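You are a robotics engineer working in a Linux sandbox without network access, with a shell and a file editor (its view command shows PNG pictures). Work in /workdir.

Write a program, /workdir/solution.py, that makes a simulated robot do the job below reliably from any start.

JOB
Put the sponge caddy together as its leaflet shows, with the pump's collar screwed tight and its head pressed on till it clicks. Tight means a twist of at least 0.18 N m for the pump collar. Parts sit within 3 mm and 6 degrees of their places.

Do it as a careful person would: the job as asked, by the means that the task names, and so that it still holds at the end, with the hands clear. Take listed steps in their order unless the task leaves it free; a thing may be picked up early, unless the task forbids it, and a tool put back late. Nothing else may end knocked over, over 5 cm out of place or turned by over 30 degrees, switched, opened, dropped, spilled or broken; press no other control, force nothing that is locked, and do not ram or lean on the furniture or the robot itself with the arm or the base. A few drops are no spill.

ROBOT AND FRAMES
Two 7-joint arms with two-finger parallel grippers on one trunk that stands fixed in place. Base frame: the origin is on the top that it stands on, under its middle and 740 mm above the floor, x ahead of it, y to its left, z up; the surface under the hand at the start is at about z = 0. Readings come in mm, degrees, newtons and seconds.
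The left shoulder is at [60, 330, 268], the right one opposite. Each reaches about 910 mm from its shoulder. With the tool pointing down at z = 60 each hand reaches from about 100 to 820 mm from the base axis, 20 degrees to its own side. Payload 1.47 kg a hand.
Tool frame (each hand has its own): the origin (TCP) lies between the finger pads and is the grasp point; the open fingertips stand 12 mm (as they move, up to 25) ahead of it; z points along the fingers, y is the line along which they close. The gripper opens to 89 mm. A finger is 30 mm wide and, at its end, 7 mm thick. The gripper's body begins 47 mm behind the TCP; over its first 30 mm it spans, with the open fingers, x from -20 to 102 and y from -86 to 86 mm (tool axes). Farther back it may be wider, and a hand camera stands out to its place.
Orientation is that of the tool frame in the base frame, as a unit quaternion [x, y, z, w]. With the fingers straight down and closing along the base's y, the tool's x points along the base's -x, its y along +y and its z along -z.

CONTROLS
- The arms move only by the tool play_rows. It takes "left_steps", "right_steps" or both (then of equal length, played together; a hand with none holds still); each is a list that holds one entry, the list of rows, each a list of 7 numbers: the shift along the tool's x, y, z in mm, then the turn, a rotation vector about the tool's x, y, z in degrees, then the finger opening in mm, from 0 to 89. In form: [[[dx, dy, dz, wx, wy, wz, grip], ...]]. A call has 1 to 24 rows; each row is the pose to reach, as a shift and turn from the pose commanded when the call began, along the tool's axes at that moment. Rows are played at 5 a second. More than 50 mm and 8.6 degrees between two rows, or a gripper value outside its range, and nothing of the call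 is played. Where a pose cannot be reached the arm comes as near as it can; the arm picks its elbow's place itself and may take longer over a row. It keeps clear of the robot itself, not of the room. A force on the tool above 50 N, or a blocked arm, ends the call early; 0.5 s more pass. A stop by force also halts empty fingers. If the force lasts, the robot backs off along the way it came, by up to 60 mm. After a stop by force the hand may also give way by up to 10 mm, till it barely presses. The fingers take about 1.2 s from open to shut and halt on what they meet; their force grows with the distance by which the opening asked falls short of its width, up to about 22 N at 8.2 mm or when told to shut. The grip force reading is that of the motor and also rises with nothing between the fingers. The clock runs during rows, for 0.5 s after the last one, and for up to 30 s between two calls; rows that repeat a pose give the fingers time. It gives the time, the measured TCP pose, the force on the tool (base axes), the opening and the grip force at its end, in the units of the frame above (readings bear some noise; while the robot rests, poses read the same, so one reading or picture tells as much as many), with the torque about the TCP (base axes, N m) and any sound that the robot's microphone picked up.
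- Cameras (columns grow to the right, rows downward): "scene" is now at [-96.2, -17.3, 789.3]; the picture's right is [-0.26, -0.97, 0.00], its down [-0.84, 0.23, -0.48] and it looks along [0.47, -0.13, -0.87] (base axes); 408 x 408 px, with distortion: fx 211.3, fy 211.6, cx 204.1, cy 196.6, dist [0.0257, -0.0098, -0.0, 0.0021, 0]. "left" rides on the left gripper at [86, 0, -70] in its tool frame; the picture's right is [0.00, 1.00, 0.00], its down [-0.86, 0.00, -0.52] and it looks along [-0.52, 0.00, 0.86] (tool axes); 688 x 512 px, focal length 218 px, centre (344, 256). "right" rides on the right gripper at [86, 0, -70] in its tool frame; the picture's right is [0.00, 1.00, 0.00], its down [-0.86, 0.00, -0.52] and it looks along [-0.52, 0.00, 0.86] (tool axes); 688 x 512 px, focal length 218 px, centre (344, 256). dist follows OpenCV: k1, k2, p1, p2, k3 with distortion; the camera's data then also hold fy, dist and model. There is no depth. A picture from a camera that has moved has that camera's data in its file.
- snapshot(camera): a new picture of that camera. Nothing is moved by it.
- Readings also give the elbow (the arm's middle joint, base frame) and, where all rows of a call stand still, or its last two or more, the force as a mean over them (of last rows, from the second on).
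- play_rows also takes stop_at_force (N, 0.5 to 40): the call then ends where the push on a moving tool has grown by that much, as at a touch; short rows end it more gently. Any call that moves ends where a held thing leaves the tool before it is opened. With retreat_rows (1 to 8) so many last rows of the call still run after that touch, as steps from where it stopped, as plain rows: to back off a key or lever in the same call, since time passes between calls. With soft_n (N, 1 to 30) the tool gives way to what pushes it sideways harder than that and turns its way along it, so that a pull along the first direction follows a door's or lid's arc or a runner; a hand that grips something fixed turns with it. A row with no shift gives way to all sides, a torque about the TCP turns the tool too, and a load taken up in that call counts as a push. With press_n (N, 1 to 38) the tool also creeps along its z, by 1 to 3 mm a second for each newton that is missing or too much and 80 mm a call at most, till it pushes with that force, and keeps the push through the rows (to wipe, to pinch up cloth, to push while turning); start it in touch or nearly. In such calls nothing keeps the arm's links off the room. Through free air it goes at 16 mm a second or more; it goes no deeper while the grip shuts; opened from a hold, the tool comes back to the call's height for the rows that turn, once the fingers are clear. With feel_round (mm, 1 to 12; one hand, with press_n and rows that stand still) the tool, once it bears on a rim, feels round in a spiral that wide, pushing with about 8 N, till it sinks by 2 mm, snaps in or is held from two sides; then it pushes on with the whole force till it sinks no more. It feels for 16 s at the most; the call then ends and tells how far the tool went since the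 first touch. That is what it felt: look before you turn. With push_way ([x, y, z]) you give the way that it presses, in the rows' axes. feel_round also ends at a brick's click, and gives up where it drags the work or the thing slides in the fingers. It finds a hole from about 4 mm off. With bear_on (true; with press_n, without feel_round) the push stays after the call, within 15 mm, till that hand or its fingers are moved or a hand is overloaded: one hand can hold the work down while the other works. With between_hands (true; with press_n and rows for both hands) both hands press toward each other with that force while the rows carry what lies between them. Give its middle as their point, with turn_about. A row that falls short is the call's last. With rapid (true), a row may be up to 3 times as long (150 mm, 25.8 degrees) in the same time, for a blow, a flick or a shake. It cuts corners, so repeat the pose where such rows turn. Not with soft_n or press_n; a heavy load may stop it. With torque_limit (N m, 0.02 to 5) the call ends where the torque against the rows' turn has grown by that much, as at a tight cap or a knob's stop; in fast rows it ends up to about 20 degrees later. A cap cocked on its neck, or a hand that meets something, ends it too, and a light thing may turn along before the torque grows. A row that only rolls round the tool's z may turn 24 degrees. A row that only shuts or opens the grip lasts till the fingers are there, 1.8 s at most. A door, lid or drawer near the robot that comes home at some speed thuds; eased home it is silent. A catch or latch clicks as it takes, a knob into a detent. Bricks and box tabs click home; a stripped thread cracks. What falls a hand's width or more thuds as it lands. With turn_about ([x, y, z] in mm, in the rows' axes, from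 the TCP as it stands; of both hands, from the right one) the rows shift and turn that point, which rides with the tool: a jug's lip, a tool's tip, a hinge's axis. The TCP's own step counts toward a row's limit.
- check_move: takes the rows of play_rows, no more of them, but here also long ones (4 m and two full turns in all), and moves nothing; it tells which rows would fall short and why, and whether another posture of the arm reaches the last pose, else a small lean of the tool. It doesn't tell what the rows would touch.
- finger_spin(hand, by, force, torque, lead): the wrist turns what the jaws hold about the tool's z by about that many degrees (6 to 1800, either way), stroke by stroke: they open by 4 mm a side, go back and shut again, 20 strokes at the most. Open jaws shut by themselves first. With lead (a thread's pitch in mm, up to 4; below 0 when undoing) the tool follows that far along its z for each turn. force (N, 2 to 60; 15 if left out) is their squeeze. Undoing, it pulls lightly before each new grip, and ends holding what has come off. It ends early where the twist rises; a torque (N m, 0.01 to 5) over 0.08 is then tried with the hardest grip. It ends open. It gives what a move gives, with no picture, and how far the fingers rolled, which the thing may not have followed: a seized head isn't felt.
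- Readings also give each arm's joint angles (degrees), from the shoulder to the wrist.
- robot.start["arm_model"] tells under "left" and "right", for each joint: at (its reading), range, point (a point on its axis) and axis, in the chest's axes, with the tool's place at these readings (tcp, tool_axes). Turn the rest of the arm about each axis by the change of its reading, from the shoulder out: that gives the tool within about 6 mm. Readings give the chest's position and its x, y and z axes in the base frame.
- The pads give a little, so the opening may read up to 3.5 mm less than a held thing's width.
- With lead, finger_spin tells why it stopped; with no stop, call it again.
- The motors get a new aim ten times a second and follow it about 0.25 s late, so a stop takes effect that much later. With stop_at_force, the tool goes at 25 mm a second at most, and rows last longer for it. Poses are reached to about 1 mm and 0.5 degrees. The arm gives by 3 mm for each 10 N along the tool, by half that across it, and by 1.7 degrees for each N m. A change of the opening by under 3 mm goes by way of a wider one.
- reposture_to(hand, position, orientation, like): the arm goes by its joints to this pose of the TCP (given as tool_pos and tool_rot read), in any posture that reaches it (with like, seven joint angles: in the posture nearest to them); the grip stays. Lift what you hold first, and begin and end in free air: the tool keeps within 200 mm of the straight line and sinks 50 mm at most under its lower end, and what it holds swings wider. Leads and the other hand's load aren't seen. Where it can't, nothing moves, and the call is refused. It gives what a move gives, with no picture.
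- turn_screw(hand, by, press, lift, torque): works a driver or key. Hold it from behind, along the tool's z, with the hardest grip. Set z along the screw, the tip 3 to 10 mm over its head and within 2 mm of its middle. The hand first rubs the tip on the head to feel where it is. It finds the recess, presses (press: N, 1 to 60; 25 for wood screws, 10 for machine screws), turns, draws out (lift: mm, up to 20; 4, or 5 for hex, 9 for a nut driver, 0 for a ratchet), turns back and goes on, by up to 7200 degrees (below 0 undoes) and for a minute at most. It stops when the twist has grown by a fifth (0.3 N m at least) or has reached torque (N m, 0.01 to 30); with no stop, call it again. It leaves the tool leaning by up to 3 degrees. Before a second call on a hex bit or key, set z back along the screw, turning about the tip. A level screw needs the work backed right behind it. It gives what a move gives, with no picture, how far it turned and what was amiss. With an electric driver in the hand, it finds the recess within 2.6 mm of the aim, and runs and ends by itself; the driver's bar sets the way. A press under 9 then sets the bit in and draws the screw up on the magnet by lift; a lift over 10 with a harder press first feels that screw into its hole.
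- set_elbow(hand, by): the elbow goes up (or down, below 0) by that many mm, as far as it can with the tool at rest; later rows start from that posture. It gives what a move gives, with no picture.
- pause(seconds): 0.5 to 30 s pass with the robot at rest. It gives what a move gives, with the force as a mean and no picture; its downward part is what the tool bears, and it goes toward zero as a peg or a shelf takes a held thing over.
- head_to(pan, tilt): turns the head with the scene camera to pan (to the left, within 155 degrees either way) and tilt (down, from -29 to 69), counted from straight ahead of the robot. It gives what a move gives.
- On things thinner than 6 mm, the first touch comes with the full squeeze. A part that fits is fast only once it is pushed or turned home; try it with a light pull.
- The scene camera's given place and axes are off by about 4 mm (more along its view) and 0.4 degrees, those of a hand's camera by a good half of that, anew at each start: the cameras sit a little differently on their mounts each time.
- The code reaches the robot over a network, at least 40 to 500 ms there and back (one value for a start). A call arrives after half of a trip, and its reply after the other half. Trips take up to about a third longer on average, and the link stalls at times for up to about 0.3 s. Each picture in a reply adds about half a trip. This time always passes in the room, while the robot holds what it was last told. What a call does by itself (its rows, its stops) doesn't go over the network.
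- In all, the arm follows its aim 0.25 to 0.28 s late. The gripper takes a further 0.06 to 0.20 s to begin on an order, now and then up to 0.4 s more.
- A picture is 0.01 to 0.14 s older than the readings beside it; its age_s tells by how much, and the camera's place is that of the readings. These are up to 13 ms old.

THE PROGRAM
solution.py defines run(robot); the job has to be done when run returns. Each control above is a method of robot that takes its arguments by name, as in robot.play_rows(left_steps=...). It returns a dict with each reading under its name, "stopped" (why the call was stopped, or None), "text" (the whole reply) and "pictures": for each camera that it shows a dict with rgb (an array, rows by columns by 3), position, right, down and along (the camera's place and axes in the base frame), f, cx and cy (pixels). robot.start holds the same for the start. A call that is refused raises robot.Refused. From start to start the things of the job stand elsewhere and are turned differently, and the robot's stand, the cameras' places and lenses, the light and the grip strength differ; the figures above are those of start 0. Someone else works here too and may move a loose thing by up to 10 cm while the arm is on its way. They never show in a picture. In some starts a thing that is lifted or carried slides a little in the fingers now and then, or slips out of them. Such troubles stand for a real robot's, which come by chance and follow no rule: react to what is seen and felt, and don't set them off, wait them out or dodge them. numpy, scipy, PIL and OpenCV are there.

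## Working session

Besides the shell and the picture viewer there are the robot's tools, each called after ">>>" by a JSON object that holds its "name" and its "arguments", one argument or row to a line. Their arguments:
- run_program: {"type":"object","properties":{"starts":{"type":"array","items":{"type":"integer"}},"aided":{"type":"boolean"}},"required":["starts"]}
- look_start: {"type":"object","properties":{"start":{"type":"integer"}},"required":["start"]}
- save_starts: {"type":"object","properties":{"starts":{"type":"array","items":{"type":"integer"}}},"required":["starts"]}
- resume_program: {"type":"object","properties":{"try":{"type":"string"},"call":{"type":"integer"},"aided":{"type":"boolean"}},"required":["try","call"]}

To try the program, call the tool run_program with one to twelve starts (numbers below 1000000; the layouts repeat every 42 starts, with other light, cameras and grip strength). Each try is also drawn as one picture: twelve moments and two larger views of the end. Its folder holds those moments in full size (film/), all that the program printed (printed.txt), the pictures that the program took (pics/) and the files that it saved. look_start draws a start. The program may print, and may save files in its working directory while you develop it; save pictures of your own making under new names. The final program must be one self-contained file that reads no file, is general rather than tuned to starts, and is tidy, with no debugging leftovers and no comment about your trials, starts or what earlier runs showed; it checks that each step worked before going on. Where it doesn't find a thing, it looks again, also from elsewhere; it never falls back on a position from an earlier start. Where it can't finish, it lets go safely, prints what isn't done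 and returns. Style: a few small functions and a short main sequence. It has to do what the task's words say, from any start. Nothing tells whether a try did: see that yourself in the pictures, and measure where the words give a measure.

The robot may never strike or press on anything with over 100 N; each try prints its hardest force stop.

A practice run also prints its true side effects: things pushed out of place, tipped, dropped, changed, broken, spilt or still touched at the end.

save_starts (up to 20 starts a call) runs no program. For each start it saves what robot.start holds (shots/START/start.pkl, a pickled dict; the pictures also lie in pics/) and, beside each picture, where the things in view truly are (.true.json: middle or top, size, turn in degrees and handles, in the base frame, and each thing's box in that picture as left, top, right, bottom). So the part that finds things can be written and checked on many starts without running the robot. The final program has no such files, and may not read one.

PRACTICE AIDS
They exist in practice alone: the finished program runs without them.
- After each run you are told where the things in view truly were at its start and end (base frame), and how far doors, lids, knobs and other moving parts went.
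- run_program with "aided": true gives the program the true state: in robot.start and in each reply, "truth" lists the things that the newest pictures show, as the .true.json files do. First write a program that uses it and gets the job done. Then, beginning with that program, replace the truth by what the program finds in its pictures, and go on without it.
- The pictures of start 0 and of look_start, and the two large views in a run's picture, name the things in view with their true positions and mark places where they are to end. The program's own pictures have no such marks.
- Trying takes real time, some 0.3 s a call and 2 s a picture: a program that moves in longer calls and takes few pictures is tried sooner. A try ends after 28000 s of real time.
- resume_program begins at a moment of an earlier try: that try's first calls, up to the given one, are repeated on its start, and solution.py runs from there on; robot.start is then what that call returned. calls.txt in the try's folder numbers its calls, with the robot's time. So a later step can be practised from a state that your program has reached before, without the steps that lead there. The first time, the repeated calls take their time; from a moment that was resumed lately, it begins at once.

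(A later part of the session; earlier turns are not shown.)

```bash
cd /workdir; cat dev/s6_cell.py dev/s8_main.py
```

```text
# ---------------------------------------------------------------- moving and looking

STATIONS = [(-20, 250, 90), (-20, 130, -90), (-20, -60, 90), (-20, -170, -90)]  # x, y and yaw over the mat
MAT_EDGE = lattice(200 + span(15, 1.5), span(110, 2), [0])  # just behind the mat, where the leaflet can stand


def make_things():
    """All things on the table, those that are easiest to tell first."""
    return {thing.name: thing for thing in [
        Thing("flask", FLASK, [Pinch((0, 0, 72), Y, 52, (12,)), spare((0, 0, 25), Y, 52, 9), spare((0, 0, 105), Y, 27, 6)]),
        Thing("pot", POT, [Pinch((0, 0, 38), Y, 52, (9, 4)), spare((0, 0, 24), Y, 52, 12, 4, cost=1),
                           spare((0, 24.4, 40), Y, 9, 5, cost=3)]),
        Thing("rail block", RAIL_BLOCK),
        Thing("rail", RAIL, [Pinch((0, 0, 135), Y, 14, (12, 6, 3), about=X, lean=30),
                             *[Pinch((x, 0, 135), Y, 14, (6, 3), 2, False, X) for x in (-28, 28)]]),
        Thing("pump stand", PUMP_STAND),
        Thing("pump", PUMP, [Pinch((0, 0, 104), Y, 16, (9, 5, 1)), Pinch((0, 0, 109), Y, 16, (9, 6), 0.7),
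                             spare((0, 0, 70), Y, 16, 4), spare((0, 0, 127), Y, 8, 4), spare((0, 0, 40), Y, 5, 3)]),
        Thing("base", BASE, [*[Pinch((0, y, 42), Y, 14.5, (15, 9)) for y in (-43.25, 43.25)],
                             *[Pinch((x, 0, 42), X, 5.8, (6,), 1) for x in (-46.1, 46.1)]]),
        Thing("divider", DIVIDER, [Pinch((0, 0, 40), X, 4, (12, 5)), *[Pinch((0, 0, z), Y, 80, (), 2, lean=-40) for z in (42, 47)],
                                   spare((0, 0, 10), X, 4, 5), *[spare((0, y, 25), Z, 50) for y in (-30, 0, 30)]]),
        Thing("divider block", DIVIDER_BLOCK),
        Thing("tray", TRAY),
        Thing("leaflet", LEAFLET),
        Thing("brush", BRUSH, [Pinch((0, 0, 67), Y, 31, (18, 12, 4)), spare((0, 0, 31), Y, 41, 6)]),
        Thing("pan", PAN, [Pinch((0, -49.5, 10), X, 14, (8, 3, 0.8)), spare((0, -56, 10), X, 14, 3, 0.8),
                           *[spare((x, 54.6, 8), Y, 4, 3, 0) for x in (-17, 17)],
                           *[spare((x, y, 8), X, 3, 3, 0) for x in (-36.6, 36.6) for y in (-10, 34)],
                           *[spare((0, y, 7), X, 76, 4, cost=3) for y in (0, 40)]]),
        Thing("grid", GRID, [Pinch((0, 0, 22), X, 12, (15, 7)), Pinch((0, 0, 22), Y, 24, (15, 7), 1),
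                             *[spare((x, 0, 2), Y, 70, 10, 0) for x in (-30, 0, 30)],
                             *[spare((x, y, 2), Z, 4, 5) for x, y in ((-30, 0), (30, 0), (0, -25), (0, 25))]]),
        Thing("collar", COLLAR, [Pinch((0, 0, 10), Y, 34, (8, 2, -4)), spare((0, 0, 9.5), Z, 19, 8)]),
        Thing("head", HEAD, [Pinch((0, 0, 17), Y, 26.4, (15, 8, 2)), spare((32, 0, 17), Y, 7, 2, cost=3),
                             *[spare((14.3, 4.9 * y, 17), (0.968, -0.252 * y, 0), 53, 2) for y in (-1, 1)],
                             spare((0, 0, 10.5), Z, 21, 8)])]}


HOLDERS = {"rail": ("rail block", 4), "pump": ("pump stand", 10), "divider": ("divider block", 5)}  # and how high


class Cell:
    """The robot at its table."""

    def __init__(self, robot):
        self.arms = self.left, self.right = [Arm(robot, name) for name in ("left", "right")]
        self.things, self.setbacks = make_things(), 0
        self.scene, self.parking, self.errand = None, {}, None

    def other(self, arm):
        return self.right if arm is self.left else self.left

    def get_bearings(self):
        """Finds the work mat, which tells where the walls are."""
        views = [arm.picture() for arm in self.arms]
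        for _ in range(3):
            if (mat := find_mat(views)) is not None:
                self.scene = Scene(self.arms, list(self.things.values()), mat)
                self.parking = {arm: self.parking_posture(arm) for arm in self.arms}
                return
            for arm in self.arms:
                arm.glide(arm.tool @ pose((0, 0, -25), rot=spin(Y, -12)))
                views.append(arm.picture())
        raise Failed("the work mat was not found")

    def parking_posture(self, arm):
        """A posture high up and as far to the arm's own side as the walls allow."""
        yaws = -arm.chain.sense * np.arange(50, -31, -10)
        tools = pose(arm.chain.shoulder + spin(UP, yaws) @ (290, 0, 270), rot=downward(yaws))
        ways = Planner(Terrain(self.scene), {arm: np.full((1, 3), 9e3)}).free_ways(arm, tools[:, None], 89)
        if not ways:
            raise Failed(f"there is no room to park the {arm.name} arm")
        return min(ways, key=lambda way: way.choice + 5 * way.cost).postures[0]

    def terrain(self, without=()):
        """The table's heights; after setbacks, the hand and the arm may go closer to things."""
        return Terrain(self.scene, without, (10, 6, 4, 2)[min(self.setbacks, 3)])

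    def planner(self, without=(), movable=()):
        idle = {self.other(arm): arm.chain.balls(self.parking[arm]) for arm in self.arms}
        return Planner(self.terrain(without), idle, bits(movable), 0.3 * self.setbacks)

    def park(self, arm):
        if not arm.parked:
            self.travel(arm, self.parking[arm], alone=False)
            arm.parked = True

    def travel(self, arm, goal, alone=True):
        """Takes the arm up, across and down to a posture, after parking the other one."""
        other = self.other(arm)
        if alone:
            self.park(other)
        self.errand = arm, goal
        if not arm.load and arm.opening < arm.width - 3:
            arm.grip(arm.width + PLAY)
        cargo = apply(inv(arm.tool) @ arm.load.pose, arm.load.shape.hull) if arm.load else NOWHERE
        route = Planner(self.terrain(), {arm: other.chain.balls(other.posture)}).route(arm, goal, cargo)
        rise = (arm.chain.forward(route[0])[2] - arm.chain.forward(arm.posture)[2])[2, 3]
        if rise > 1:
            arm.move(shifted(arm.tool, rise * UP), step=15 if arm.load else 30, hold=0)
        for posture in route[1:]:
            arm.swing(posture)
        arm.move(arm.chain.forward(goal)[2])

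    def note_setback(self, trouble):
        """Unless a thing has gone missing, the posture that an arm last set out for is avoided from now on."""
        print(f"{trouble}; trying again")
        if self.errand and not isinstance(trouble, Missing):
            self.errand[0].dead_ends.append(self.errand[1])
        self.errand = None

    def views_from(self, place, yaws, arms=None):
        """Two pictures side by side, with the hand above a place and its camera toward one of the yaws."""
        shifts = np.array(sorted(lattice(span(90, 30), span(90, 30), [0, 60]), key=norm))[:, None]
        lines = pose(place + shifts, rot=downward(yaws)).reshape(-1, 1, 4, 4) @ pose([(0, -40, 0), (0, 40, 0)])
        planner = self.planner()
        ways = [way for arm in arms or self.arms if not arm.load for way in planner.free_ways(arm, lines, 89)]
        for way in sorted(ways, key=lambda way: way.cost + norm(shifts[way.choice // len(yaws), 0]) / 60
                          + 0.7 * way.arm.parked)[:20:4]:
            try:
                self.travel(way.arm, way.postures[0])
                way.arm.grip(89)
                first = way.arm.picture()
                way.arm.move(way.tools[1])
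                return [first, way.arm.picture()]
            except Failed as trouble:
                self.note_setback(trouble)
        return []

    def views_of(self, point, height):
        return self.views_from(np.append(point[:2], height), np.arange(0, 360, 30))

    def views_round(self, point):
        return [view for yaw in (0, 120, 240) for view in self.views_from(np.append(point[:2], 220), yaw + span(40, 20))]

    def survey(self, turn=0):
        """Pictures of the whole work area."""
        mat = self.scene.mat
        return [view for x, y, yaw in STATIONS
                for view in self.views_from(apply(mat, (x, y, 305))[0], np.array([yaw_of(mat) + yaw + turn]))]

    def take_stock(self):
        """Finds every thing. The cameras' errors are measured on the first few, and in the end on all of them."""
        views = []
        for turn in (0, 180, 90):
            views += self.survey(turn)
            for thing in self.things.values():
                if thing.pose is None:
                    self.discover(thing, views)
                if thing.shape is BASE:
                    self.scene.calibrate(views)
            absent = [thing.name for thing in self.things.values() if thing.pinches and thing.pose is None]
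            if not absent:
                break
        else:
            raise Failed(f"not found: {', '.join(absent)}")
        for arm in (self.right, self.left):
            reach = (self.things["base"].middle - arm.chain.shoulder) * (1, 1, 0)
            place = arm.chain.shoulder * (1, 1, 0) + unit(reach) * np.clip(norm(reach), 300, 520) + 190 * UP
            for yaw in np.degrees(np.arctan2(reach[1], reach[0])) + np.array([-120, 0, 120]):
                views += self.views_from(place, yaw + span(20, 20), [arm])
        self.scene.calibrate(views)

    def discover(self, thing, views):
        """Looks for a thing in its holder or standing on the table."""
        for part, (holder, height) in HOLDERS.items():
            part, holder = self.things[part], self.things[holder]
            if thing is part and holder.pose is not None:
                part.pose = shifted(holder.pose, height * UP)
            elif thing is holder and part.pose is not None:
                holder.pose = shifted(part.pose, -height * UP)
            elif thing is part:
                return self.scene.search(part, views, pose(height * UP))
        if thing.shape is LEAFLET:
            frames = self.scene.mat @ pose(MAT_EDGE, -90) @ LEAFLET.rests[1]
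            thing.pose = frames[rate(LEAFLET, frames, list(self.scene.looks(thing, views)), 2)[0].argmax()]
        elif thing.pose is None:
            self.scene.search(thing, views, np.eye(4))

    def find(self, thing):
        """Looks for a thing that is not where it was, however it lies: round about there, then everywhere."""
        views, rests, hints, unsure = [], thing.shape.rests, [], []
        if thing.seat and thing.seat.parent:
            hints = shifted(thing.seat.nearest(thing), np.linspace(0, thing.seat.shifts()[-1], 5))
        if thing.name in HOLDERS:
            holder, height = self.things[HOLDERS[thing.name][0]], HOLDERS[thing.name][1]
            rests, unsure = [pose(height * UP), *rests[1:]], [holder]
        for turn in (None, 0, None, 180):
            views = views[-8:] + (self.views_round(thing.middle) if turn is None else self.survey(turn))
            if self.scene.recover(thing, views, rests, hints, unsure) > (0.48 if len(views) < 8 else SEEN):
                thing.lost = False
                if unsure and thing.upright and thing.pose[2, 3] < height + 2:
                    holder.pose = shifted(thing.pose, -height * UP)
                return
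        raise Failed(f"the {thing.name} was not found")

    def look_at_caddy(self, views, part):
        """Measures the base, and the part if it is one that stands in it."""
        base = self.things["base"]
        if not self.scene.track(base, views, (1, 1, 1, 1, 1, 0.5) * FLAT):
            raise Missing(base, "is no longer where it was")
        if part is not base:
            self.scene.track(part, views, 0.7 * FLAT, near=True)

    def measure(self, thing, views):
        """Tracks a thing that no hand holds; tells whether it is there."""
        if thing.fitted:
            self.look_at_caddy(views, thing)
            return True
        lowest = apply(thing.pose, thing.shape.hull)[:, 2].min()
        spread = 1.5 * FLAT if lowest < 1.5 else RAISED
        return self.scene.track(thing, views, spread, pose(thing.middle * (1, 1, 0) + lowest * UP))


# ---------------------------------------------------------------- the job

LEAFLET_STEPS = {  # for each part: what it goes into, its place there, the shifts to line it up at, and the push (N)
    "pan": ("base", (0, -22.3, 9), [(0, -89, 48), (0, -89, 1.4)], 4),
    "grid": ("base", (0, 0, 26), [32 * UP], 4),
    "divider": ("base", (22, 0, 30), [28 * UP], 4),
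    "flask": ("base", (-81.5, 0, 8), [30 * UP], 4),
    "pump": ("flask", (0, 0, 22), [95 * UP, 36 * UP], 4),
    "collar": ("pump", (0, 0, 83), [54 * UP, 30 * UP], 4),
    "head": ("collar", (0, 0, 42.7), [16 * UP], 22),
    "pot": ("base", (81.5, 0, 8), [30 * UP], 4),
    "brush": ("pot", (0, 0, 4.3), [48 * UP], 4),
    "rail": ("base", (0, 40.6, 8), [32 * UP], 4)}
STEADYING = [Grip(pose((0, 0, 68), rot=downward(0, -tilt)) @ pose((0, 0, -12)), 56, abs(tilt - 55) / 10, True)
             for tilt in (55, 65, 48)]  # on the flask, from its side, with the camera under the hand
SITE = np.vstack([lattice(span(120, 20), span(56, 14), [3]), lattice(span(48, 16), np.arange(-185, -60, 15), [3])])
SCREWING = Grip(pose((0, 0, 129), rot=downward(0)), 34, 0, True)  # on the collar, from the flask's foot
STROKE = 36  # how far the hand rolls to either side
TIGHT = 0.25  # N m
SCREWED_DOWN = (0, 0, 77)  # the tight collar's place on the pump


class Assembler(Fitter):
    """Follows the leaflet."""
    site = None

    def seat(self, name):
        parent, place, entries, push = LEAFLET_STEPS[name]
        return Seat(self.things[parent], [pose(place)], entries, push)

    def seat_cost(self, thing, seat):
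        """How awkward the step is that sets the thing in its seat."""
        if thing.name in HOLDERS and not self.transfer(thing, seat):
            return np.inf
        screwing = self.screwing_ways(self.things["flask"].pose)[0] - 3 if thing.shape is COLLAR else 0
        return max(screwing, min([np.inf] + [cost for cost, *_ in self.fitting_grips(thing, seat, thing.grips)]))

    def reach_cost(self, thing, _):
        """How awkward it is to get at a part that still lies where it was."""
        if thing.moves or thing.name in HOLDERS:
            return 0
        planner, frames = self.planner([thing], self.loose(thing)), thing.shape.twins(thing.pose)
        costs = (grip.cost + way.cost - IN_THE_WAY * way.blockers.bit_count() for grip in thing.grips
                 for arm in self.arms for way in planner.grip_ways(arm, grip, frames, [40 * UP]))
        return next((cost for cost in costs if cost < 5), np.inf)

    def rehearse(self, site, judge):
        """Goes through the steps in thought with the base at this pose; gives the worst one's cost and part."""
        kept, costs = {thing: dict(vars(thing)) for thing in self.things.values()}, {}
        self.things["base"].pose = site
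        for name in LEAFLET_STEPS:
            thing, seat = self.things[name], self.seat(name)
            costs[thing] = judge(thing, seat)
            seat.receive(thing)
            if costs[thing] == np.inf:
                break
        for thing, state in kept.items():
            vars(thing).update(state)
        print("site", site[:2, 3].round(), yaw_of(site).round(), np.round(list(costs.values()), 1))  # dbg
        return max(costs.values()), max(costs, key=costs.get)

    def sites(self):
        """Other poses for the base with room for its drawer: within both arms' reach, free and near ones first."""
        base = self.things["base"]
        sites = (self.scene.mat @ pose(lattice(span(120, 20), span(240, 20), [0])[:, None], np.arange(0, 360, 20))).reshape(-1, 4, 4)
        marks = Terrain(self.scene, [base]).meets(apply(sites, SITE), 10, 0)
        sites, marks = (values[marks & ~bits(self.loose()) == 0] for values in (sites, marks))
        reaches = norm(apply(sites, [(-81, 0, 0), (0, -230, 0), (81, 0, 0)])[:, None, :, :2]
                       - np.array([arm.chain.shoulder[None, :2] for arm in self.arms]))
        beyond = np.abs(reaches - reaches.clip(270, 640))
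        costs = (beyond[..., 0].sum(1) + beyond[..., 1:].min(1).sum(1)) / 40 + [int(mark).bit_count() for mark in marks]
        costs += norm((sites - base.pose)[:, :3, 3]) / 400 + np.abs(yaw_of(inv(base.pose) @ sites)) / 200
        for _ in range(min(len(sites), 24)):
            best = sites[costs.argmin()]
            yield best
            costs += 9 * (norm(apply(sites, (100, 0, 0)) - apply(best, (100, 0, 0)))[:, 0] < 60)

    def choose_site(self):
        """Where the base is to stand: where it is, unless the job cannot be done well there."""
        base = self.things["base"]
        best, cost = base.pose, self.rehearse(base.pose, self.seat_cost)[0] - 1
        for site in self.sites() if cost > 2 else ():
            if self.transfer(base, on_table(site[None])) and (new_cost := self.rehearse(site, self.seat_cost)[0]) < cost:
                best, cost = site, new_cost
            if cost < 2:
                break
        return best

    def prepare(self):
        """Sets aside what the caddy would put out of reach and moves the base if need be; tells whether all is ready."""
        base = self.things["base"]
        self.site = self.choose_site() if self.site is None else self.site
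        if not any(arm.load for arm in self.arms):
            cost, thing = self.rehearse(self.site, self.reach_cost)
            if cost == np.inf and self.setbacks < 4:
                self.set_aside(thing, apply(self.site, SITE * (1.3, 1.3, 1)))
                return False
            if sum(apart(base.pose, self.site)) < 12:
                return True
        self.advance(base, on_table(self.site[None]))
        return False

    def screwing_ways(self, flask):
        """The best pair of ways: one hand to steady the flask at this pose, the other to turn the collar."""
        planner, pairs = self.planner([self.things[name] for name in ("flask", "pump", "collar")], self.loose()), []
        holds = [(way.cost + grip.cost, way) for grip in STEADYING for arm in self.arms
                 for way in planner.grip_ways(arm, grip, FLASK.twins(flask), [0 * UP])]
        for cost, hold in sorted(holds, key=lambda entry: entry[0]):
            if pairs and cost > min(pairs, key=lambda entry: entry[0])[0] - 0.5:
                break
            arm = self.other(hold.arm)
            facing = np.degrees(np.arctan2(*hold.tools[0, 1::-1, 2]))
            tools = pose(flask[:3, 3], facing + np.array([0, -15, 15])) @ SCREWING.tool
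            lines = tools[:, None] @ pose([(0, 0, -back) for back in (0, 35, BACK_OFF, 0, 0)], STROKE * np.array([0, 0, 0, 1, -1]))
            planner.idle[arm] = hold.arm.chain.balls(hold.postures[0])
            turns = planner.ways(arm, lines, merged(planner.terrain.meets_hand(lines, SCREWING.opening)))
            pairs += [(cost + turn.cost + 0.3 * turn.choice, hold, turn) for turn in turns]
        return min(pairs, key=lambda entry: entry[0], default=(np.inf, None, None))

    @staticmethod
    def screw(arm):
        """Turns the collar stroke by stroke until it stops at once, and bears the twist; tells whether it did.

        The grip is light, so that it slips before the thread can strip, and grows only after the thread's length."""
        middle = arm.tool
        for stroke in range(18):
            arm.move(middle @ pose(yaw=-STROKE))
            idle = arm.torque[2]
            arm.grip(SCREWING.width - 5 - max(0, stroke - 11))
            if not arm.glide(middle @ pose((0, 0, 1.5), STROKE), torque_limit=TIGHT):
                arm.glide(arm.tool @ pose(yaw=4), hold=3)
            tight = abs(arm.torque[2] - idle) > TIGHT and yaw_of(inv(middle) @ arm.tool) < 0
            print("  stroke", round(arm.torque[2] - idle, 2), (inv(middle) @ arm.tool)[:3, 3].round(1), round(yaw_of(inv(middle) @ arm.tool)), arm.force, arm.width, arm.heard)  # dbg
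            middle = shifted(middle, arm.force * (0.1, 0.1, 0))
            arm.grip(SCREWING.opening)
            if tight:
                break
        arm.move(middle)
        return tight

    def tighten(self):
        """Screws the collar down while the other hand keeps the flask from turning; tells whether it is tight."""
        flask, collar = self.things["flask"], self.things["collar"]
        _, hold, turn = self.screwing_ways(flask.pose)
        if not hold:
            raise Failed("the two hands do not both get to the flask")
        print("screw", hold.arm.name, hold.postures[0].round(), turn.postures[0].round(), hold.blockers)  # dbg
        if not self.make_room([hold, turn]) or not self.reach_for(flask, hold, STEADYING[0].opening):
            return False
        try:
            hold.arm.grip(0)
            turn.tools = shifted(turn.tools, (collar.pose - turn.tools[0])[:3, 3] * (1, 1, 0))
            if not self.reach_for(collar, turn, SCREWING.opening, alone=False):
                return False
            tight = self.screw(turn.arm)
            self.withdraw(turn.arm, SCREWING.opening)
            self.park(turn.arm)
        finally:
            self.withdraw(hold.arm, STEADYING[0].opening)
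        self.inspect(collar, Seat(self.things["pump"], [pose(SCREWED_DOWN)], [UP]), [hold.arm.picture()], 1.5)
        return tight

    def steps(self):
        """The leaflet's steps in their order, each with the action that is repeated until it is done."""
        for name in LEAFLET_STEPS:
            yield f"fit the {name}", partial(self.advance, self.things[name], self.seat(name))
            if name == "collar":
                yield "tighten the collar", self.tighten


def run(robot):
    cell = Assembler(robot)
    steps = dict(cell.steps())
    try:
        cell.get_bearings()
        cell.take_stock()
        cell.persist(cell.prepare)
        for name in list(steps):
            print("=====", name)  # dbg
            cell.persist(steps[name])
            del steps[name]
        print("The caddy is put together.")
    except Exception as trouble:
        print(f"Stopped: {trouble}. Not done: {', '.join(steps)}.")
        import traceback; traceback.print_exc()  # dbg
    cell.stand_clear()
```

```bash
cd /workdir; cat dev/s4_scene.py; cat dev/rec.py dev/t51.py dev/brief.sh
```

```text
# ---------------------------------------------------------------- what is where

SEEN = 0.38  # the rating from which a thing counts as seen
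CELL, CORNER, CELLS = 2.0, np.array([-450.0, -1000.0]), (700, 900)
FLOOR = lattice(*[low + CELL * (np.arange(count) + 0.5) for low, count in zip(CORNER, CELLS)], [0])
ROOM, COLUMNS = 1, {"left": 2, "right": 4}  # the marks of what is not a thing
# What to keep out of, measured from the work mat's middle: two walls, the next work place and its sloping board.
KEEP_OUT = [Box((402, 9e3), (-9e3, 9e3), (-1, 2000)), Box((-9e3, 9e3), (-9e3, -350), (-1, 2000)),
            Box((-220, 9e3), (500, 9e3), (-1, 200)),
            *[Box((176 + 0.56 * z, 9e3), (366, 9e3), (-1, z + 10)) for z in range(0, 270, 10)]]
WORK_AREA = Box((-400, 330), (-340, 480), (-1, 300))


@dataclass(eq=False)
class Thing:
    name: str
    shape: Shape
    pinches: list = ()
    pose: np.ndarray = None
    fitted: bool = False
    lost: bool = False  # its pose is then where it was last
    moves: int = 0  # how often it has been set down
    seat: object = None  # where it is bound, or was last put
    number: int = 0
    contents: tuple = ()

    @property
    def bit(self):
        return 1 << self.number

    @property
    def middle(self):
        return apply(self.pose, self.shape.middle)[0]

    @property
    def upright(self):
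        return self.pose[2, 2] > 0.99

    @cached_property
    def grips(self):
        return sorted((grip for pinch in self.pinches for grip in pinch.grips(self.shape)), key=lambda grip: grip.cost)

    def family(self):
        """The thing and all that stands in it."""
        return [self] + [member for thing in self.contents for member in thing.family()]

    def carry(self, move):
        for member in self.family():
            member.pose = move @ member.pose

    def place(self, frame):
        if self.pose is None:
            self.pose = frame
        self.carry(self.shape.twin(frame, self.pose) @ inv(self.pose))


def bits(things):
    return sum({thing.bit for thing in things})


def cells_of(points):
    index = ((points[..., :2] - CORNER) / CELL).astype(np.int32)
    return index[..., 0].clip(0, CELLS[0] - 1) * CELLS[1] + index[..., 1].clip(0, CELLS[1] - 1)


def widened(image, reach):
    """Each cell takes the highest value within about reach mm."""
    steps = round(reach / CELL)
    square = cv2.dilate(image, np.ones((3, 3)), iterations=(steps + 1) // 2)
    return cv2.dilate(square, cv2.getStructuringElement(cv2.MORPH_CROSS, (3, 3)), iterations=steps // 2)


def coded(heights, number):
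    """Heights with the number of what they belong to in their last five bits."""
    return (32 * np.ceil(np.maximum(heights, 0) * 2) + number).astype(np.float32)


class Scene:
    """The places of the things and the errors of the cameras, with one joint measure of doubt."""

    def __init__(self, arms, things, mat):
        self.arms, self.things, self.mat = arms, things, mat
        for number, thing in enumerate(things, 3):
            thing.number = number
        self.on_mat = apply(inv(mat), FLOOR)
        self.room = coded(np.max([box.z[1] * box.holds(self.on_mat) for box in KEEP_OUT], 0), 0)
        self.room[norm(FLOOR) < 48] = coded(2000, 0)  # the head's mast
        for number, arm in enumerate(arms, 1):
            self.room[norm((FLOOR - arm.chain.shoulder)[:, :2]) < 62] = coded(320, number)
        self.wide_room = widened(self.room.reshape(CELLS), 56).astype(np.int32)  # as far as the links always keep off

    def known(self, but=()):
        return [thing for thing in self.things if thing.pose is not None and thing not in but]

    def heights(self, things):
        """The coded heights of the room with these things in it."""
        tops = self.room.copy()
        for thing in things:
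            points = apply(thing.pose, thing.shape.skin)
            np.maximum.at(tops, cells_of(points), coded(points[:, 2] + 0.5, thing.number))
        return tops.reshape(CELLS)

    def looks(self, thing, views):
        return ((view, view.cover(self.known([thing]))) for view in views)

    def ground(self, others):
        """The axes of a lattice over the work area, and a test of points for lying on it but not on these things."""
        inside = WORK_AREA.holds(self.on_mat)
        free = inside & (cv2.erode(widened(self.heights(others), 10), np.ones((7, 7))).ravel() == 0)
        area = [np.arange(low, high, 5) for low, high in zip(FLOOR[inside].min(0)[:2], FLOOR[inside].max(0)[:2])]
        return area, lambda points: free[cells_of(points)]

    def on_ground(self, shape, rests, looks, others):
        """The best pose and its rating for each of the ways in which a shape can lie on the free table."""
        starts = [guesses(shape, rest, looks, *self.ground(others)) for rest in rests]
        found = [polish(shape, improve(shape, frames, looks, 3 * FLAT)[0], looks) for frames in starts if len(frames)]
        return [(max(frame, frame @ pose(yaw=180), key=lambda option: support(shape, option, looks)), score)
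                for frame, score in found]

    def on_things(self, thing, looks, others):
        """Likely poses on or against the other things near where the thing was last."""
        shape, heights = thing.shape, self.heights([other for other in others if other.shape is not RAIL])
        tops = cv2.erode(heights, np.ones((3, 3))).ravel() // 32 / 2
        near = (widened(heights, shape.size.max() / 2).ravel() > 0) & (norm((FLOOR - thing.middle)[:, :2]) < 220)

        def sunk(shape, frames):
            points = apply(frames, some(shape.hull, 100))
            return (tops[cells_of(points)] - points[..., 2]).max(-1)

        starts = tumbles(shape, looks, self.ground(others)[0], lambda points: near[cells_of(points)], sunk)
        for first in range(len(starts) // 8):
            frame = improve(shape, starts[first::6], looks, np.repeat([5, 10], 3))[0]
            frame = improve(shape, frame[None], looks, np.repeat([3, 5], 3))[0]
            if abs(sunk(shape, frame)) < 6:
                yield frame

    def search(self, thing, views, rest):
        """Looks for the thing all over the table, standing like this."""
        others = self.known()
        for frame, score in self.on_ground(thing.shape, [rest], list(self.looks(thing, views)), others):
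            print("search", thing.name, round(score, 2), frame[:3, 2:].T.round(1).tolist())  # dbg
            thing.pose = frame if score > SEEN else None

    def recover(self, thing, views, rests, hints, unsure):
        """Puts a lost thing where the views best show it, however it lies; tells how well they do, from 0 to 1.

        It is also looked for near the poses hints. The things unsure may have moved too."""
        shape, others, last = thing.shape, self.known([*thing.family(), *unsure]), thing.pose
        looks = [(view, view.cover(others)) for view in views]
        news = [(view.beside(others, apply(self.mat, MAT_OUTLINE)), cover) for view, cover in looks]
        tried = [(frame, 2 * FLAT, 0) for frame, _ in self.on_ground(shape, rests, news, others)]
        tried += [(improve(shape, np.array(hints), looks, np.full(6, reach))[0], np.ones(6), 0.02) for reach in (2, 5, 10) if len(hints)]
        tried += [(frame, np.full(6, 3), 0.03) for frame in (self.on_things(thing, news, others) if shape.lies else ())]

        def judged(frame, spread, handicap):
            thing.place(frame)
            fit = measure({thing: looks}, {thing: (spread, pose(thing.middle))}, (3, 2, 1.5, 1, 0.7, 0.5))
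            scores = [rate(shape, thing.pose[None], seen)[0][0] for seen in (looks, news)]
            turned_over = thing.pose[2, :3] @ last[2, :3] < 0.5
            print("   ", thing.name, f"{(2 * fit + sum(scores)) / 4 - handicap - 0.03 * turned_over:.2f} fit {fit:.2f}", np.round(scores, 2), handicap, thing.middle.round(), thing.pose[:3, 2].round(2))  # dbg
            return (2 * fit + sum(scores)) / 4 - handicap - 0.03 * turned_over, thing.pose, spread, handicap

        found = sorted((judged(*entry) for entry in tried), key=lambda entry: -entry[0])
        end_for_end = pose(shape.middle, rot=spin(X, 180)) @ pose(-shape.middle)
        found += [judged(improve(shape, (frame @ end_for_end)[None], looks, 3 * spread)[0], spread, handicap)
                  for _, frame, spread, handicap in found[:3]]
        merit, frame, *_ = max([(0, last), *found], key=lambda entry: entry[0])
        thing.place(frame if merit > SEEN else last)
        return merit

    def track(self, thing, views, spread, basis=None, near=False):
        """Measures the thing where it is; false if the views show that it is not there.

        It should be off by no more than spread, along and about the axes of basis. Unless it can only be near,
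        a pose farther off is taken if it fits much better."""
        looks, expected, found = list(self.looks(thing, views)), thing.pose, []
        basis = pose(thing.middle) if basis is None else basis
        worth = rate(thing.shape, expected[None], looks)[1][0]
        print("  track", thing.name, f"worth {worth:.2f}", end=" ")  # dbg
        if worth < 0.15:
            print()  # dbg
            return True
        for scale, handicap in [(0, 1), (2, 1.25), (6, 1.35)][:1 if near else 3]:
            if not found or worth > 0.3 and max(fit for fit, _ in found) < 0.72 / handicap:
                thing.place(improve(thing.shape, expected[None], looks, scale * spread, basis)[0] if scale else expected)
                fit = measure({thing: looks}, {thing: (max(scale, 1) * spread, basis)}, (1.5, 1, 0.7, 0.5, 0.5))
                found.append((fit / handicap, thing.pose))
        fit, frame = max(found, key=lambda entry: entry[0])
        score = rate(thing.shape, frame[None], looks)[0][0] * (worth + 0.1) / worth
        self.last = fit, score, [entry[0] for entry in found]  # dbg
        print(np.round([entry[0] for entry in found], 2), f"score {score:.2f}", (inv(basis) @ frame @ inv(expected) @ basis)[:3, 3].round(1), rotvec((inv(basis) @ frame @ inv(expected) @ basis)[:3, :3]).round(1), "" if score + fit > 2 * SEEN else "UNSEEN")  # dbg
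        seen = score + fit > 2 * SEEN
        thing.place(frame if seen else expected)
        return seen

    def calibrate(self, views):
        """Measures the cameras' errors together with the places of the things."""
        things = [thing for thing in self.known() if thing.shape not in (LEAFLET, TRAY)]
        for reaches in (np.geomspace(9, 4, 10), np.geomspace(4, 1.5, 10), np.geomspace(1.5, 0.5, 6)):
            doubts = {thing: (4 * FLAT + (0, 0, 0, 1, 1, 0) * np.array(thing.pose[2, 3] > 1), thing.pose) for thing in things}
            doubts.update({arm.camera: (np.repeat([3, 0.3], 3), None) for arm in self.arms})
            fit = measure({thing: self.looks(thing, views) for thing in things}, doubts, reaches)
            print("calibrated", round(fit, 2), [arm.camera.error.round(2).tolist() for arm in self.arms])  # dbg


def measure(looks, doubts, reaches):
    """Moves things and corrects cameras till the edges fit the looks at each thing; tells how well, from 0 to 1.

    doubts: how far each may be off, along and about the axes of a pose. reaches: how far edges are sought, by rounds."""
    edges = [(thing, view, *visible_edges(thing.shape, thing.pose, view, cover))
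             for thing in looks for view, cover in looks[thing]]
    slots = {member: 6 * number + np.arange(6) for number, member in enumerate(doubts)}
    firmness = np.concatenate([spread for spread, _ in doubts.values()]) ** -2.0
    moved = np.zeros(len(firmness))
    for reach in reaches:
        certainty, pull, fits = np.diag(firmness), -firmness * moved, [np.zeros(10)]
        for thing, view, points, ways in (entry for entry in edges if len(entry[2]) > 10):
            points, ahead = apply(thing.pose, points), apply(thing.pose, points + ways)
            normals = unit((view.project(ahead) - view.project(points))[:, ::-1] * (1, -1))
            offsets, weights, fit = edge_misfit(view, points, normals, reach)
            slopes, used = pixel_slopes(view, points, normals, doubts[thing][1]), slots[thing]
            if view.camera in slots:
                slopes = np.hstack([slopes, -pixel_slopes(view, points, normals, view.frame)])
                used = np.append(used, slots[view.camera])
            certainty[np.ix_(used, used)] += slopes.T @ (slopes * weights[:, None])
            pull[used] += slopes.T @ (weights * offsets)
            fits.append(fit)
        steps = np.linalg.solve(certainty, pull)
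        moved += steps
        for member, (_, basis) in doubts.items():
            if member in looks:
                member.place(nudged(member.pose, steps[slots[member]], basis))
            else:
                member.error += steps[slots[member]]
    return np.concatenate(fits).mean()


def edge_misfit(view, points, normals, reach):
    """How many pixels off each edge point is, how much that counts, and how well it fits, from 0 to 1."""
    scale = view.focal / np.median(apply(inv(view.frame), points)[:, 2])
    reach, blur = min(1 + reach * scale, 9), 0.25 + 0.25 * scale
    offsets, clearness = edge_offsets(view, points, normals, reach)
    weights = np.square(clearness / (1 + np.square(offsets / (0.35 * reach))))
    return offsets, weights * 30 / (30 + weights.sum()) / blur ** 2, clearness * np.exp(-0.5 * np.square(offsets / blur))


# ---- dev recorder
import pickle as _pk
_N=[0];_LOG=[]
_picture=Arm.picture
def _pic(self):
    v=_picture(self);_CALLS[0]+=1;_N[0]+=1;v.number=_N[0]
    _pk.dump(dict(stated=v.stated,opening=v.opening,hand=self.name,focal=v.focal,centre=v.centre,mount=self.camera.mount,shade=self.camera.table_shade,rgb=cv2.imencode('.png',v.rgb)[1]),open(f'v{_N[0]:03d}.pkl','wb'))
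    return v
Arm.picture=_pic
def _state(sc): return dict(poses={t.name:(t.pose,t.fitted) for t in sc.things},errors={a.name:a.camera.error.copy() for a in sc.arms},mat=sc.mat,postures={a.name:(a.posture,a.width) for a in sc.arms},loads={a.name:a.load and a.load.name for a in sc.arms})
def _wrap(name):
    inner=getattr(Scene,name)
    def outer(self,thing,views,*a,**k):
        e=dict(kind=name,thing=thing.name,views=[v.number for v in views],args=a[:2]+([],) if name=='recover' else a,before=_state(self))
        print(f'[{len(_LOG)}]',end='')
        e['result']=inner(self,thing,views,*a,**k);e['after']=_state(self);_LOG.append(e)
        _pk.dump(e,open(f'e{len(_LOG)-1:03d}.pkl','wb'))
        return e['result']
    setattr(Scene,name,outer)
_wrap('track');_wrap('search');_wrap('recover')
_route=Planner.route
def _rt(self,arm,goal,cargo):
    try: return _route(self,arm,goal,cargo)
    except Failed:
        _pk.dump(dict(maps={k:v.astype(np.int32) for k,v in self.terrain.maps.items()},axes=self.terrain.axes,margin=self.terrain.margin,idle=self.idle[arm],hand=arm.name,posture=arm.posture,width=arm.width,goal=goal,cargo=cargo),open('route.pkl','wb'))
        print('route',arm.posture.round(),goal.round());raise
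Planner.route=_rt
_run=run
def run(robot):
    import builtins,sys
    lines=[];p=builtins.print
    _run(robot)
    p('\n'*3+'.'*1500)

_persist=Fitter.persist
_C=[0]
def _ps(self,action):
    _C[0]+=1;e=_state(self.scene);e['openings']={a.name:a.opening for a in self.arms}
    _pk.dump(dict(after=e),open(f'step{_C[0]}.pkl','wb'));_pk.dump(self.left.robot.start,open('start.pkl','wb')) if _C[0]==1 else 0
    print('checkpoint',_C[0],'call',_CALLS[0])
    return _persist(self,action)
Fitter.persist=_ps
_CALLS=[0];_call=Arm.call
def _cl(self,control,**k):
    _CALLS[0]+=1
    try: return _call(self,control,**k)
    except Refused: _CALLS[0]-=1;raise
Arm.call=_cl

_call2=Arm.call
def _cl2(self,control,**k):
    try: return _call2(self,control,**k)
    finally:
        o={a:b for a,b in k.items() if a in('stop_at_force','press_n','feel_round','torque_limit')}
        rows=k.get(self.name+'_steps',[[[]]])[0]
        with open('trace.txt','a') as f:
            print(_CALLS[0],self.name[0],control[:4],o or '',len(rows),np.round(rows[-1],1).tolist(),'->',self.tool[:3,3].round(1).tolist(),'F',self.force.tolist(),'T',self.torque.tolist(),'w',self.width,'q',self.posture.round().astype(int).tolist(),{a:str(b)[:170] for a,b in self.said.items() if b and 'joints allow' not in a and 'stopped ' not in a} or '',file=f)
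Arm.call=_cl2
"""planner on a recorded state: t51.py run start event part"""
from off import *
import off
def load_state(run,s,k):
    d=rdir(run,s);st=pickle.load(open(d+'/start.pkl','rb'));e=pickle.load(open(f'{d}/e{k:03d}.pkl','rb'))['after']
    f=F2(s%42);f.start=st;f.ch={h:Chain(st,h) for h in f.ch};f.s=s;f.held={}
    cell=Assembler(f);cell.scene=Scene(cell.arms,list(cell.things.values()),e['mat']);cell.parking={a:cell.parking_posture(a) for a in cell.arms}
    for n,(p,fit) in e['poses'].items():
        t=cell.things[n];t.pose,t.fitted=p,fit
        if fit and n in LEAFLET_STEPS: t.seat=cell.seat(n);t.seat.parent.contents+=(t,)
    for a in cell.arms: f.q[a.name]=cell.parking[a];a.parked=True
    r=f.reply()
    for a in cell.arms: a.note(r)
    return cell
def draw(cell,th):
    tops=cell.scene.heights(cell.scene.known())//32/2
    im=cv2.applyColorMap(np.uint8(np.clip(tops*1.6,0,255)),cv2.COLORMAP_TURBO);im[tops==0]=235
    for p in apply(th.pose,th.shape.skin): im.reshape(-1,3)[cells_of(p)]=(255,0,255)
    im=im[200:600,120:700][::-1,::-1];cv2.imwrite('a.png',cv2.resize(im,None,fx=2,fy=2,interpolation=cv2.INTER_NEAREST))
if __name__=='__main__':
    cell=load_state(*map(int,sys.argv[1:4]));th=cell.things[sys.argv[4]];draw(cell,th)
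    goal=cell.seat(th.name);planner=cell.planner(th.family(),cell.loose(th))
    names={t.bit:t.name for t in cell.things.values()};names.update({1:'room',2:'colL',4:'colR'})
    for g in th.grips:
        if not g.firm: continue
        ok=over_table(g,th.shape.twins(th.pose))
        fr=goal.frames(th.shape);up=over_table(g,fr)
        if not ok.any() or not up.any(): continue
        tools=(fr@g.tool)[:,None];lines=np.concatenate([tools,tools@pose([(0,0,-35),(0,0,-70)]),shifted(tools,[28*UP,48*UP])],1)
        met=merged(planner.terrain.meets_hand(lines,g.opening))
        print(g.width,g.tool[:3,3].round(),g.tool[:3,2].round(2),g.tool[:3,0].round(2),[[n for b,n in names.items() if m&b] for m in met],
          [(a.name[0],round(w.cost,1)) for a in cell.arms for w in cell.leave_ways(planner,a,g,th,goal)[:1]],
          [(a.name[0],round(w.cost,1)) for a in cell.arms for w in planner.grip_ways(a,g,th.shape.twins(th.pose),[40*UP])[:1]])
grep -vE '^\[[0-9]+\]  track.*[^N]$|^search|^calibrated|^checkpoint|^site|^  stroke|^\s*$|^\.\.\.|^    [a-z]+ 0\.|^\[[0-9]+\]    |^  File|^    (self|return|~|cell|raise|if|r=)|^ +[~^]' /workdir/runs/$1*/printed.txt | cut -c1-${2:-170}
```

```bash
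cd /workdir; ls runs/039_start119 | head -30; grep -n "was blocked" runs/039_start119/trace.txt | cut -c1-400; sed -n '/fit the pot/,/fit the brush/p' runs/039_start119/printed.txt | cut -c1-260
```

```text
calls.txt
e000.pkl
e001.pkl
e002.pkl
e003.pkl
e004.pkl
e005.pkl
e006.pkl
e007.pkl
e008.pkl
e009.pkl
e010.pkl
e011.pkl
e012.pkl
e013.pkl
e014.pkl
e015.pkl
e016.pkl
e017.pkl
e018.pkl
e019.pkl
e020.pkl
e021.pkl
e022.pkl
e023.pkl
e024.pkl
e025.pkl
e026.pkl
e027.pkl
e028.pkl
259:322 r repo  1 [] -> [225.0, -228.7, 208.7] F [0.3, -0.4, -1.1] T [0.02, 0.01, 0.02] w 51.7 q [89, -25, -20, 149, -30, 101, 61] {'stopped': 'stopped (right hand): the arm was blocked; the commanded pose is now the measured one', 'hardest press of base, trunk or arm so far': '48 N', 'stops so far': '1'}
265:325 r repo  1 [] -> [243.8, -171.4, 298.7] F [-0.8, 1.2, -0.4] T [-0.04, 0.0, 0.0] w 51.7 q [41, -28, 4, 130, -4, 99, -21] {'stopped': 'stopped (right hand): the arm was blocked (forearm on something outside); the commanded pose is now the measured one', 'hardest press of base, trunk or arm so far': '59 N', 'stops so far': '2'}
===== fit the pot
checkpoint 10 call 308
plan pot table right grip 1.5 cost 4.3 (45, [152, -21, -35, 176, -67, 63, -21], 0) (45, [70, 39, 0, 97, 7, 89, 7], 0)
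route [ 23. -50.  29. 149.  22.  76.  -2.] [161. -31. -25. 172. -48.  77. -25.]
there is no free route for the right arm; trying again
plan pot table right grip 1.5 cost 3.0 (45, [117, -10, 0, 169, -49, 56, -22], 0) (45, [70, 39, 0, 97, 7, 89, 7], 0)
route [ 23. -50.  29. 149.  22.  76.  -2.] [124. -17.   6. 164. -34.  69. -28.]
there is no free route for the right arm; trying again
plan pot table right grip 1.5 cost 3.9 (45, [117, -10, 0, 169, -49, 56, 158], 0) (45, [52, 33, 0, 108, 35, 74, -149], 0)
route [ 23. -50.  29. 149.  22.  76.  -2.] [124. -17.   6. 164. -34.  69. 152.]
there is no free route for the right arm; trying again
plan pot table right grip 1.5 cost 4.7 (45, [84, -12, 35, 170, -43, 52, -27], 0) (45, [68, 28, 0, 115, 16, 80, 14], 0)
route [ 23. -50.  29. 149.  22.  76.  -2.] [ 94. -22.  38. 165. -24.  64. -37.]
there is no free route for the right arm; trying again
plan pot table right grip 1.5 cost 5.4 (45, [84, -12, 35, 170, -43, 52, 153], 0) (45, [58, 43, 0, 90, 20, 89, -160], 0)
route [ 23. -50.  29. 149.  22.  76.  -2.] [ 94. -22.  38. 165. -24.  64. 143.]
there is no free route for the right arm; trying again
plan pot table right grip 1.5 cost 5.1 (45, [151, -12, -35, 169, -54, 61, 162], 0) (45, [61, 33, 0, 106, 21, 82, -160], 0)
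[92]  track pot worth 1.00 [0.65] score 0.64 [-0.1  0.  -0. ] [ 0. -0.  0.] 
gripped pot 51.7 [1.4 0.1 1.1]
   refused [105. -16. -28. 171. -53. 102. 118.] [  48.   18.   -0.   65.   39.  124. -117.] it found no way there; nothing moved
the right arm was stopped: stopped (right hand): the arm was blocked; the commanded pose is now the measured one; trying again
   refused [ 90. -12. -19. 138. -26.  99.  61.] [   4.  -17.   -4.  104.   35.  122. -124.] it found no way there; nothing moved
   refused [ 90. -12. -19. 138. -26.  99.  61.] [ 47. -15. -12. 121.   4. 110. -32.] it found no way there; nothing moved
   refused [ 90. -12. -19. 138. -26.  99.  61.] [ 30. -15.  -9. 115.  17. 115. -68.] it found no way there; nothing moved
the right arm was stopped: stopped (right hand): the arm was blocked (forearm on something outside); the commanded pose is now the measured one; trying again
   refused [ 43. -18.   9. 122.  -2.  98. -15.] [ 89.   2. -37.  85. -32. 127. 129.] it found no way there; nothing moved
[93]  track pot worth 0.95 [0.81] score 0.52 [-0.5 -0.   0.5] [ 0.1 -0.   0.1] 
[94]  track pot worth 0.94 [0.8] score 0.49 [-0.1  0.2  0. ] [0.  0.1 0. ] 
insert pot [ 0.1  0.3 -0.6] [ 0.3 -0.1  1. ] True 
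[95]  track pot worth 1.00 [0.67] score 0.60 [ 0.3  0.1 -0. ] [-0. -0. -0.] 
plan pot  right grip 0.0 cost 0.9 (0, [29, -3, 0, 155, 0, 28, -121], 0) (0, [52, 9, 0, 138, 0, 33, -2], 0)
[96]  track pot worth 1.00 [0.68] score 0.73 [ 0.1  0.  -0. ] [-0. -0.  0.] 
gripped pot 51.8 [ 0.7 -0.8  0.3]
[97]  track base worth 0.56 [0.55 0.37] score 0.60 [-0.1  0.3 -0. ] [0.  0.  0.1] 
[98]  track pot worth 0.84 [0.67] score 0.73 [-0.4  0.1  0.5] [-0.  -0.5  0. ] 
[99]  track base worth 0.45 [0.54 0.43] score 0.54 [-0.3  0.1 -0. ] [-0.  0. -0.] 
[100]  track pot worth 0.83 [0.67] score 0.65 [ 0.2 -0.1 -0.1] [ 0.1 -0.2  0. ] 
[101]  track base worth 0.45 [0.53 0.43] score 0.63 [ 0.1  0.  -0. ] [ 0.  0. -0.] 
[102]  track pot worth 0.84 [0.69] score 0.65 [ 0.1  0.2 -0. ] [-0.1  0.2 -0. ] 
insert pot [-0.3  0.4 24. ] [ 0.1  0.  -1. ] True 
felt [-0.  -0.3 -0.4] [ 0.3 -0.3  0.7]  stopped in r
insert pot [ 0.1 -0.  -0.5] [-0.2 -0.4  0.8] True 
[103]  track base worth 0.67 [0.64] score 0.68 [ 0.3 -0.   0. ] [-0.   0.   0.1] 
[104]  track pot worth 0.83 [0.64] score 0.71 [-0.1 -0.1 -0.2] [-0.2 -0.5 -0. ] 
===== fit the brush
```

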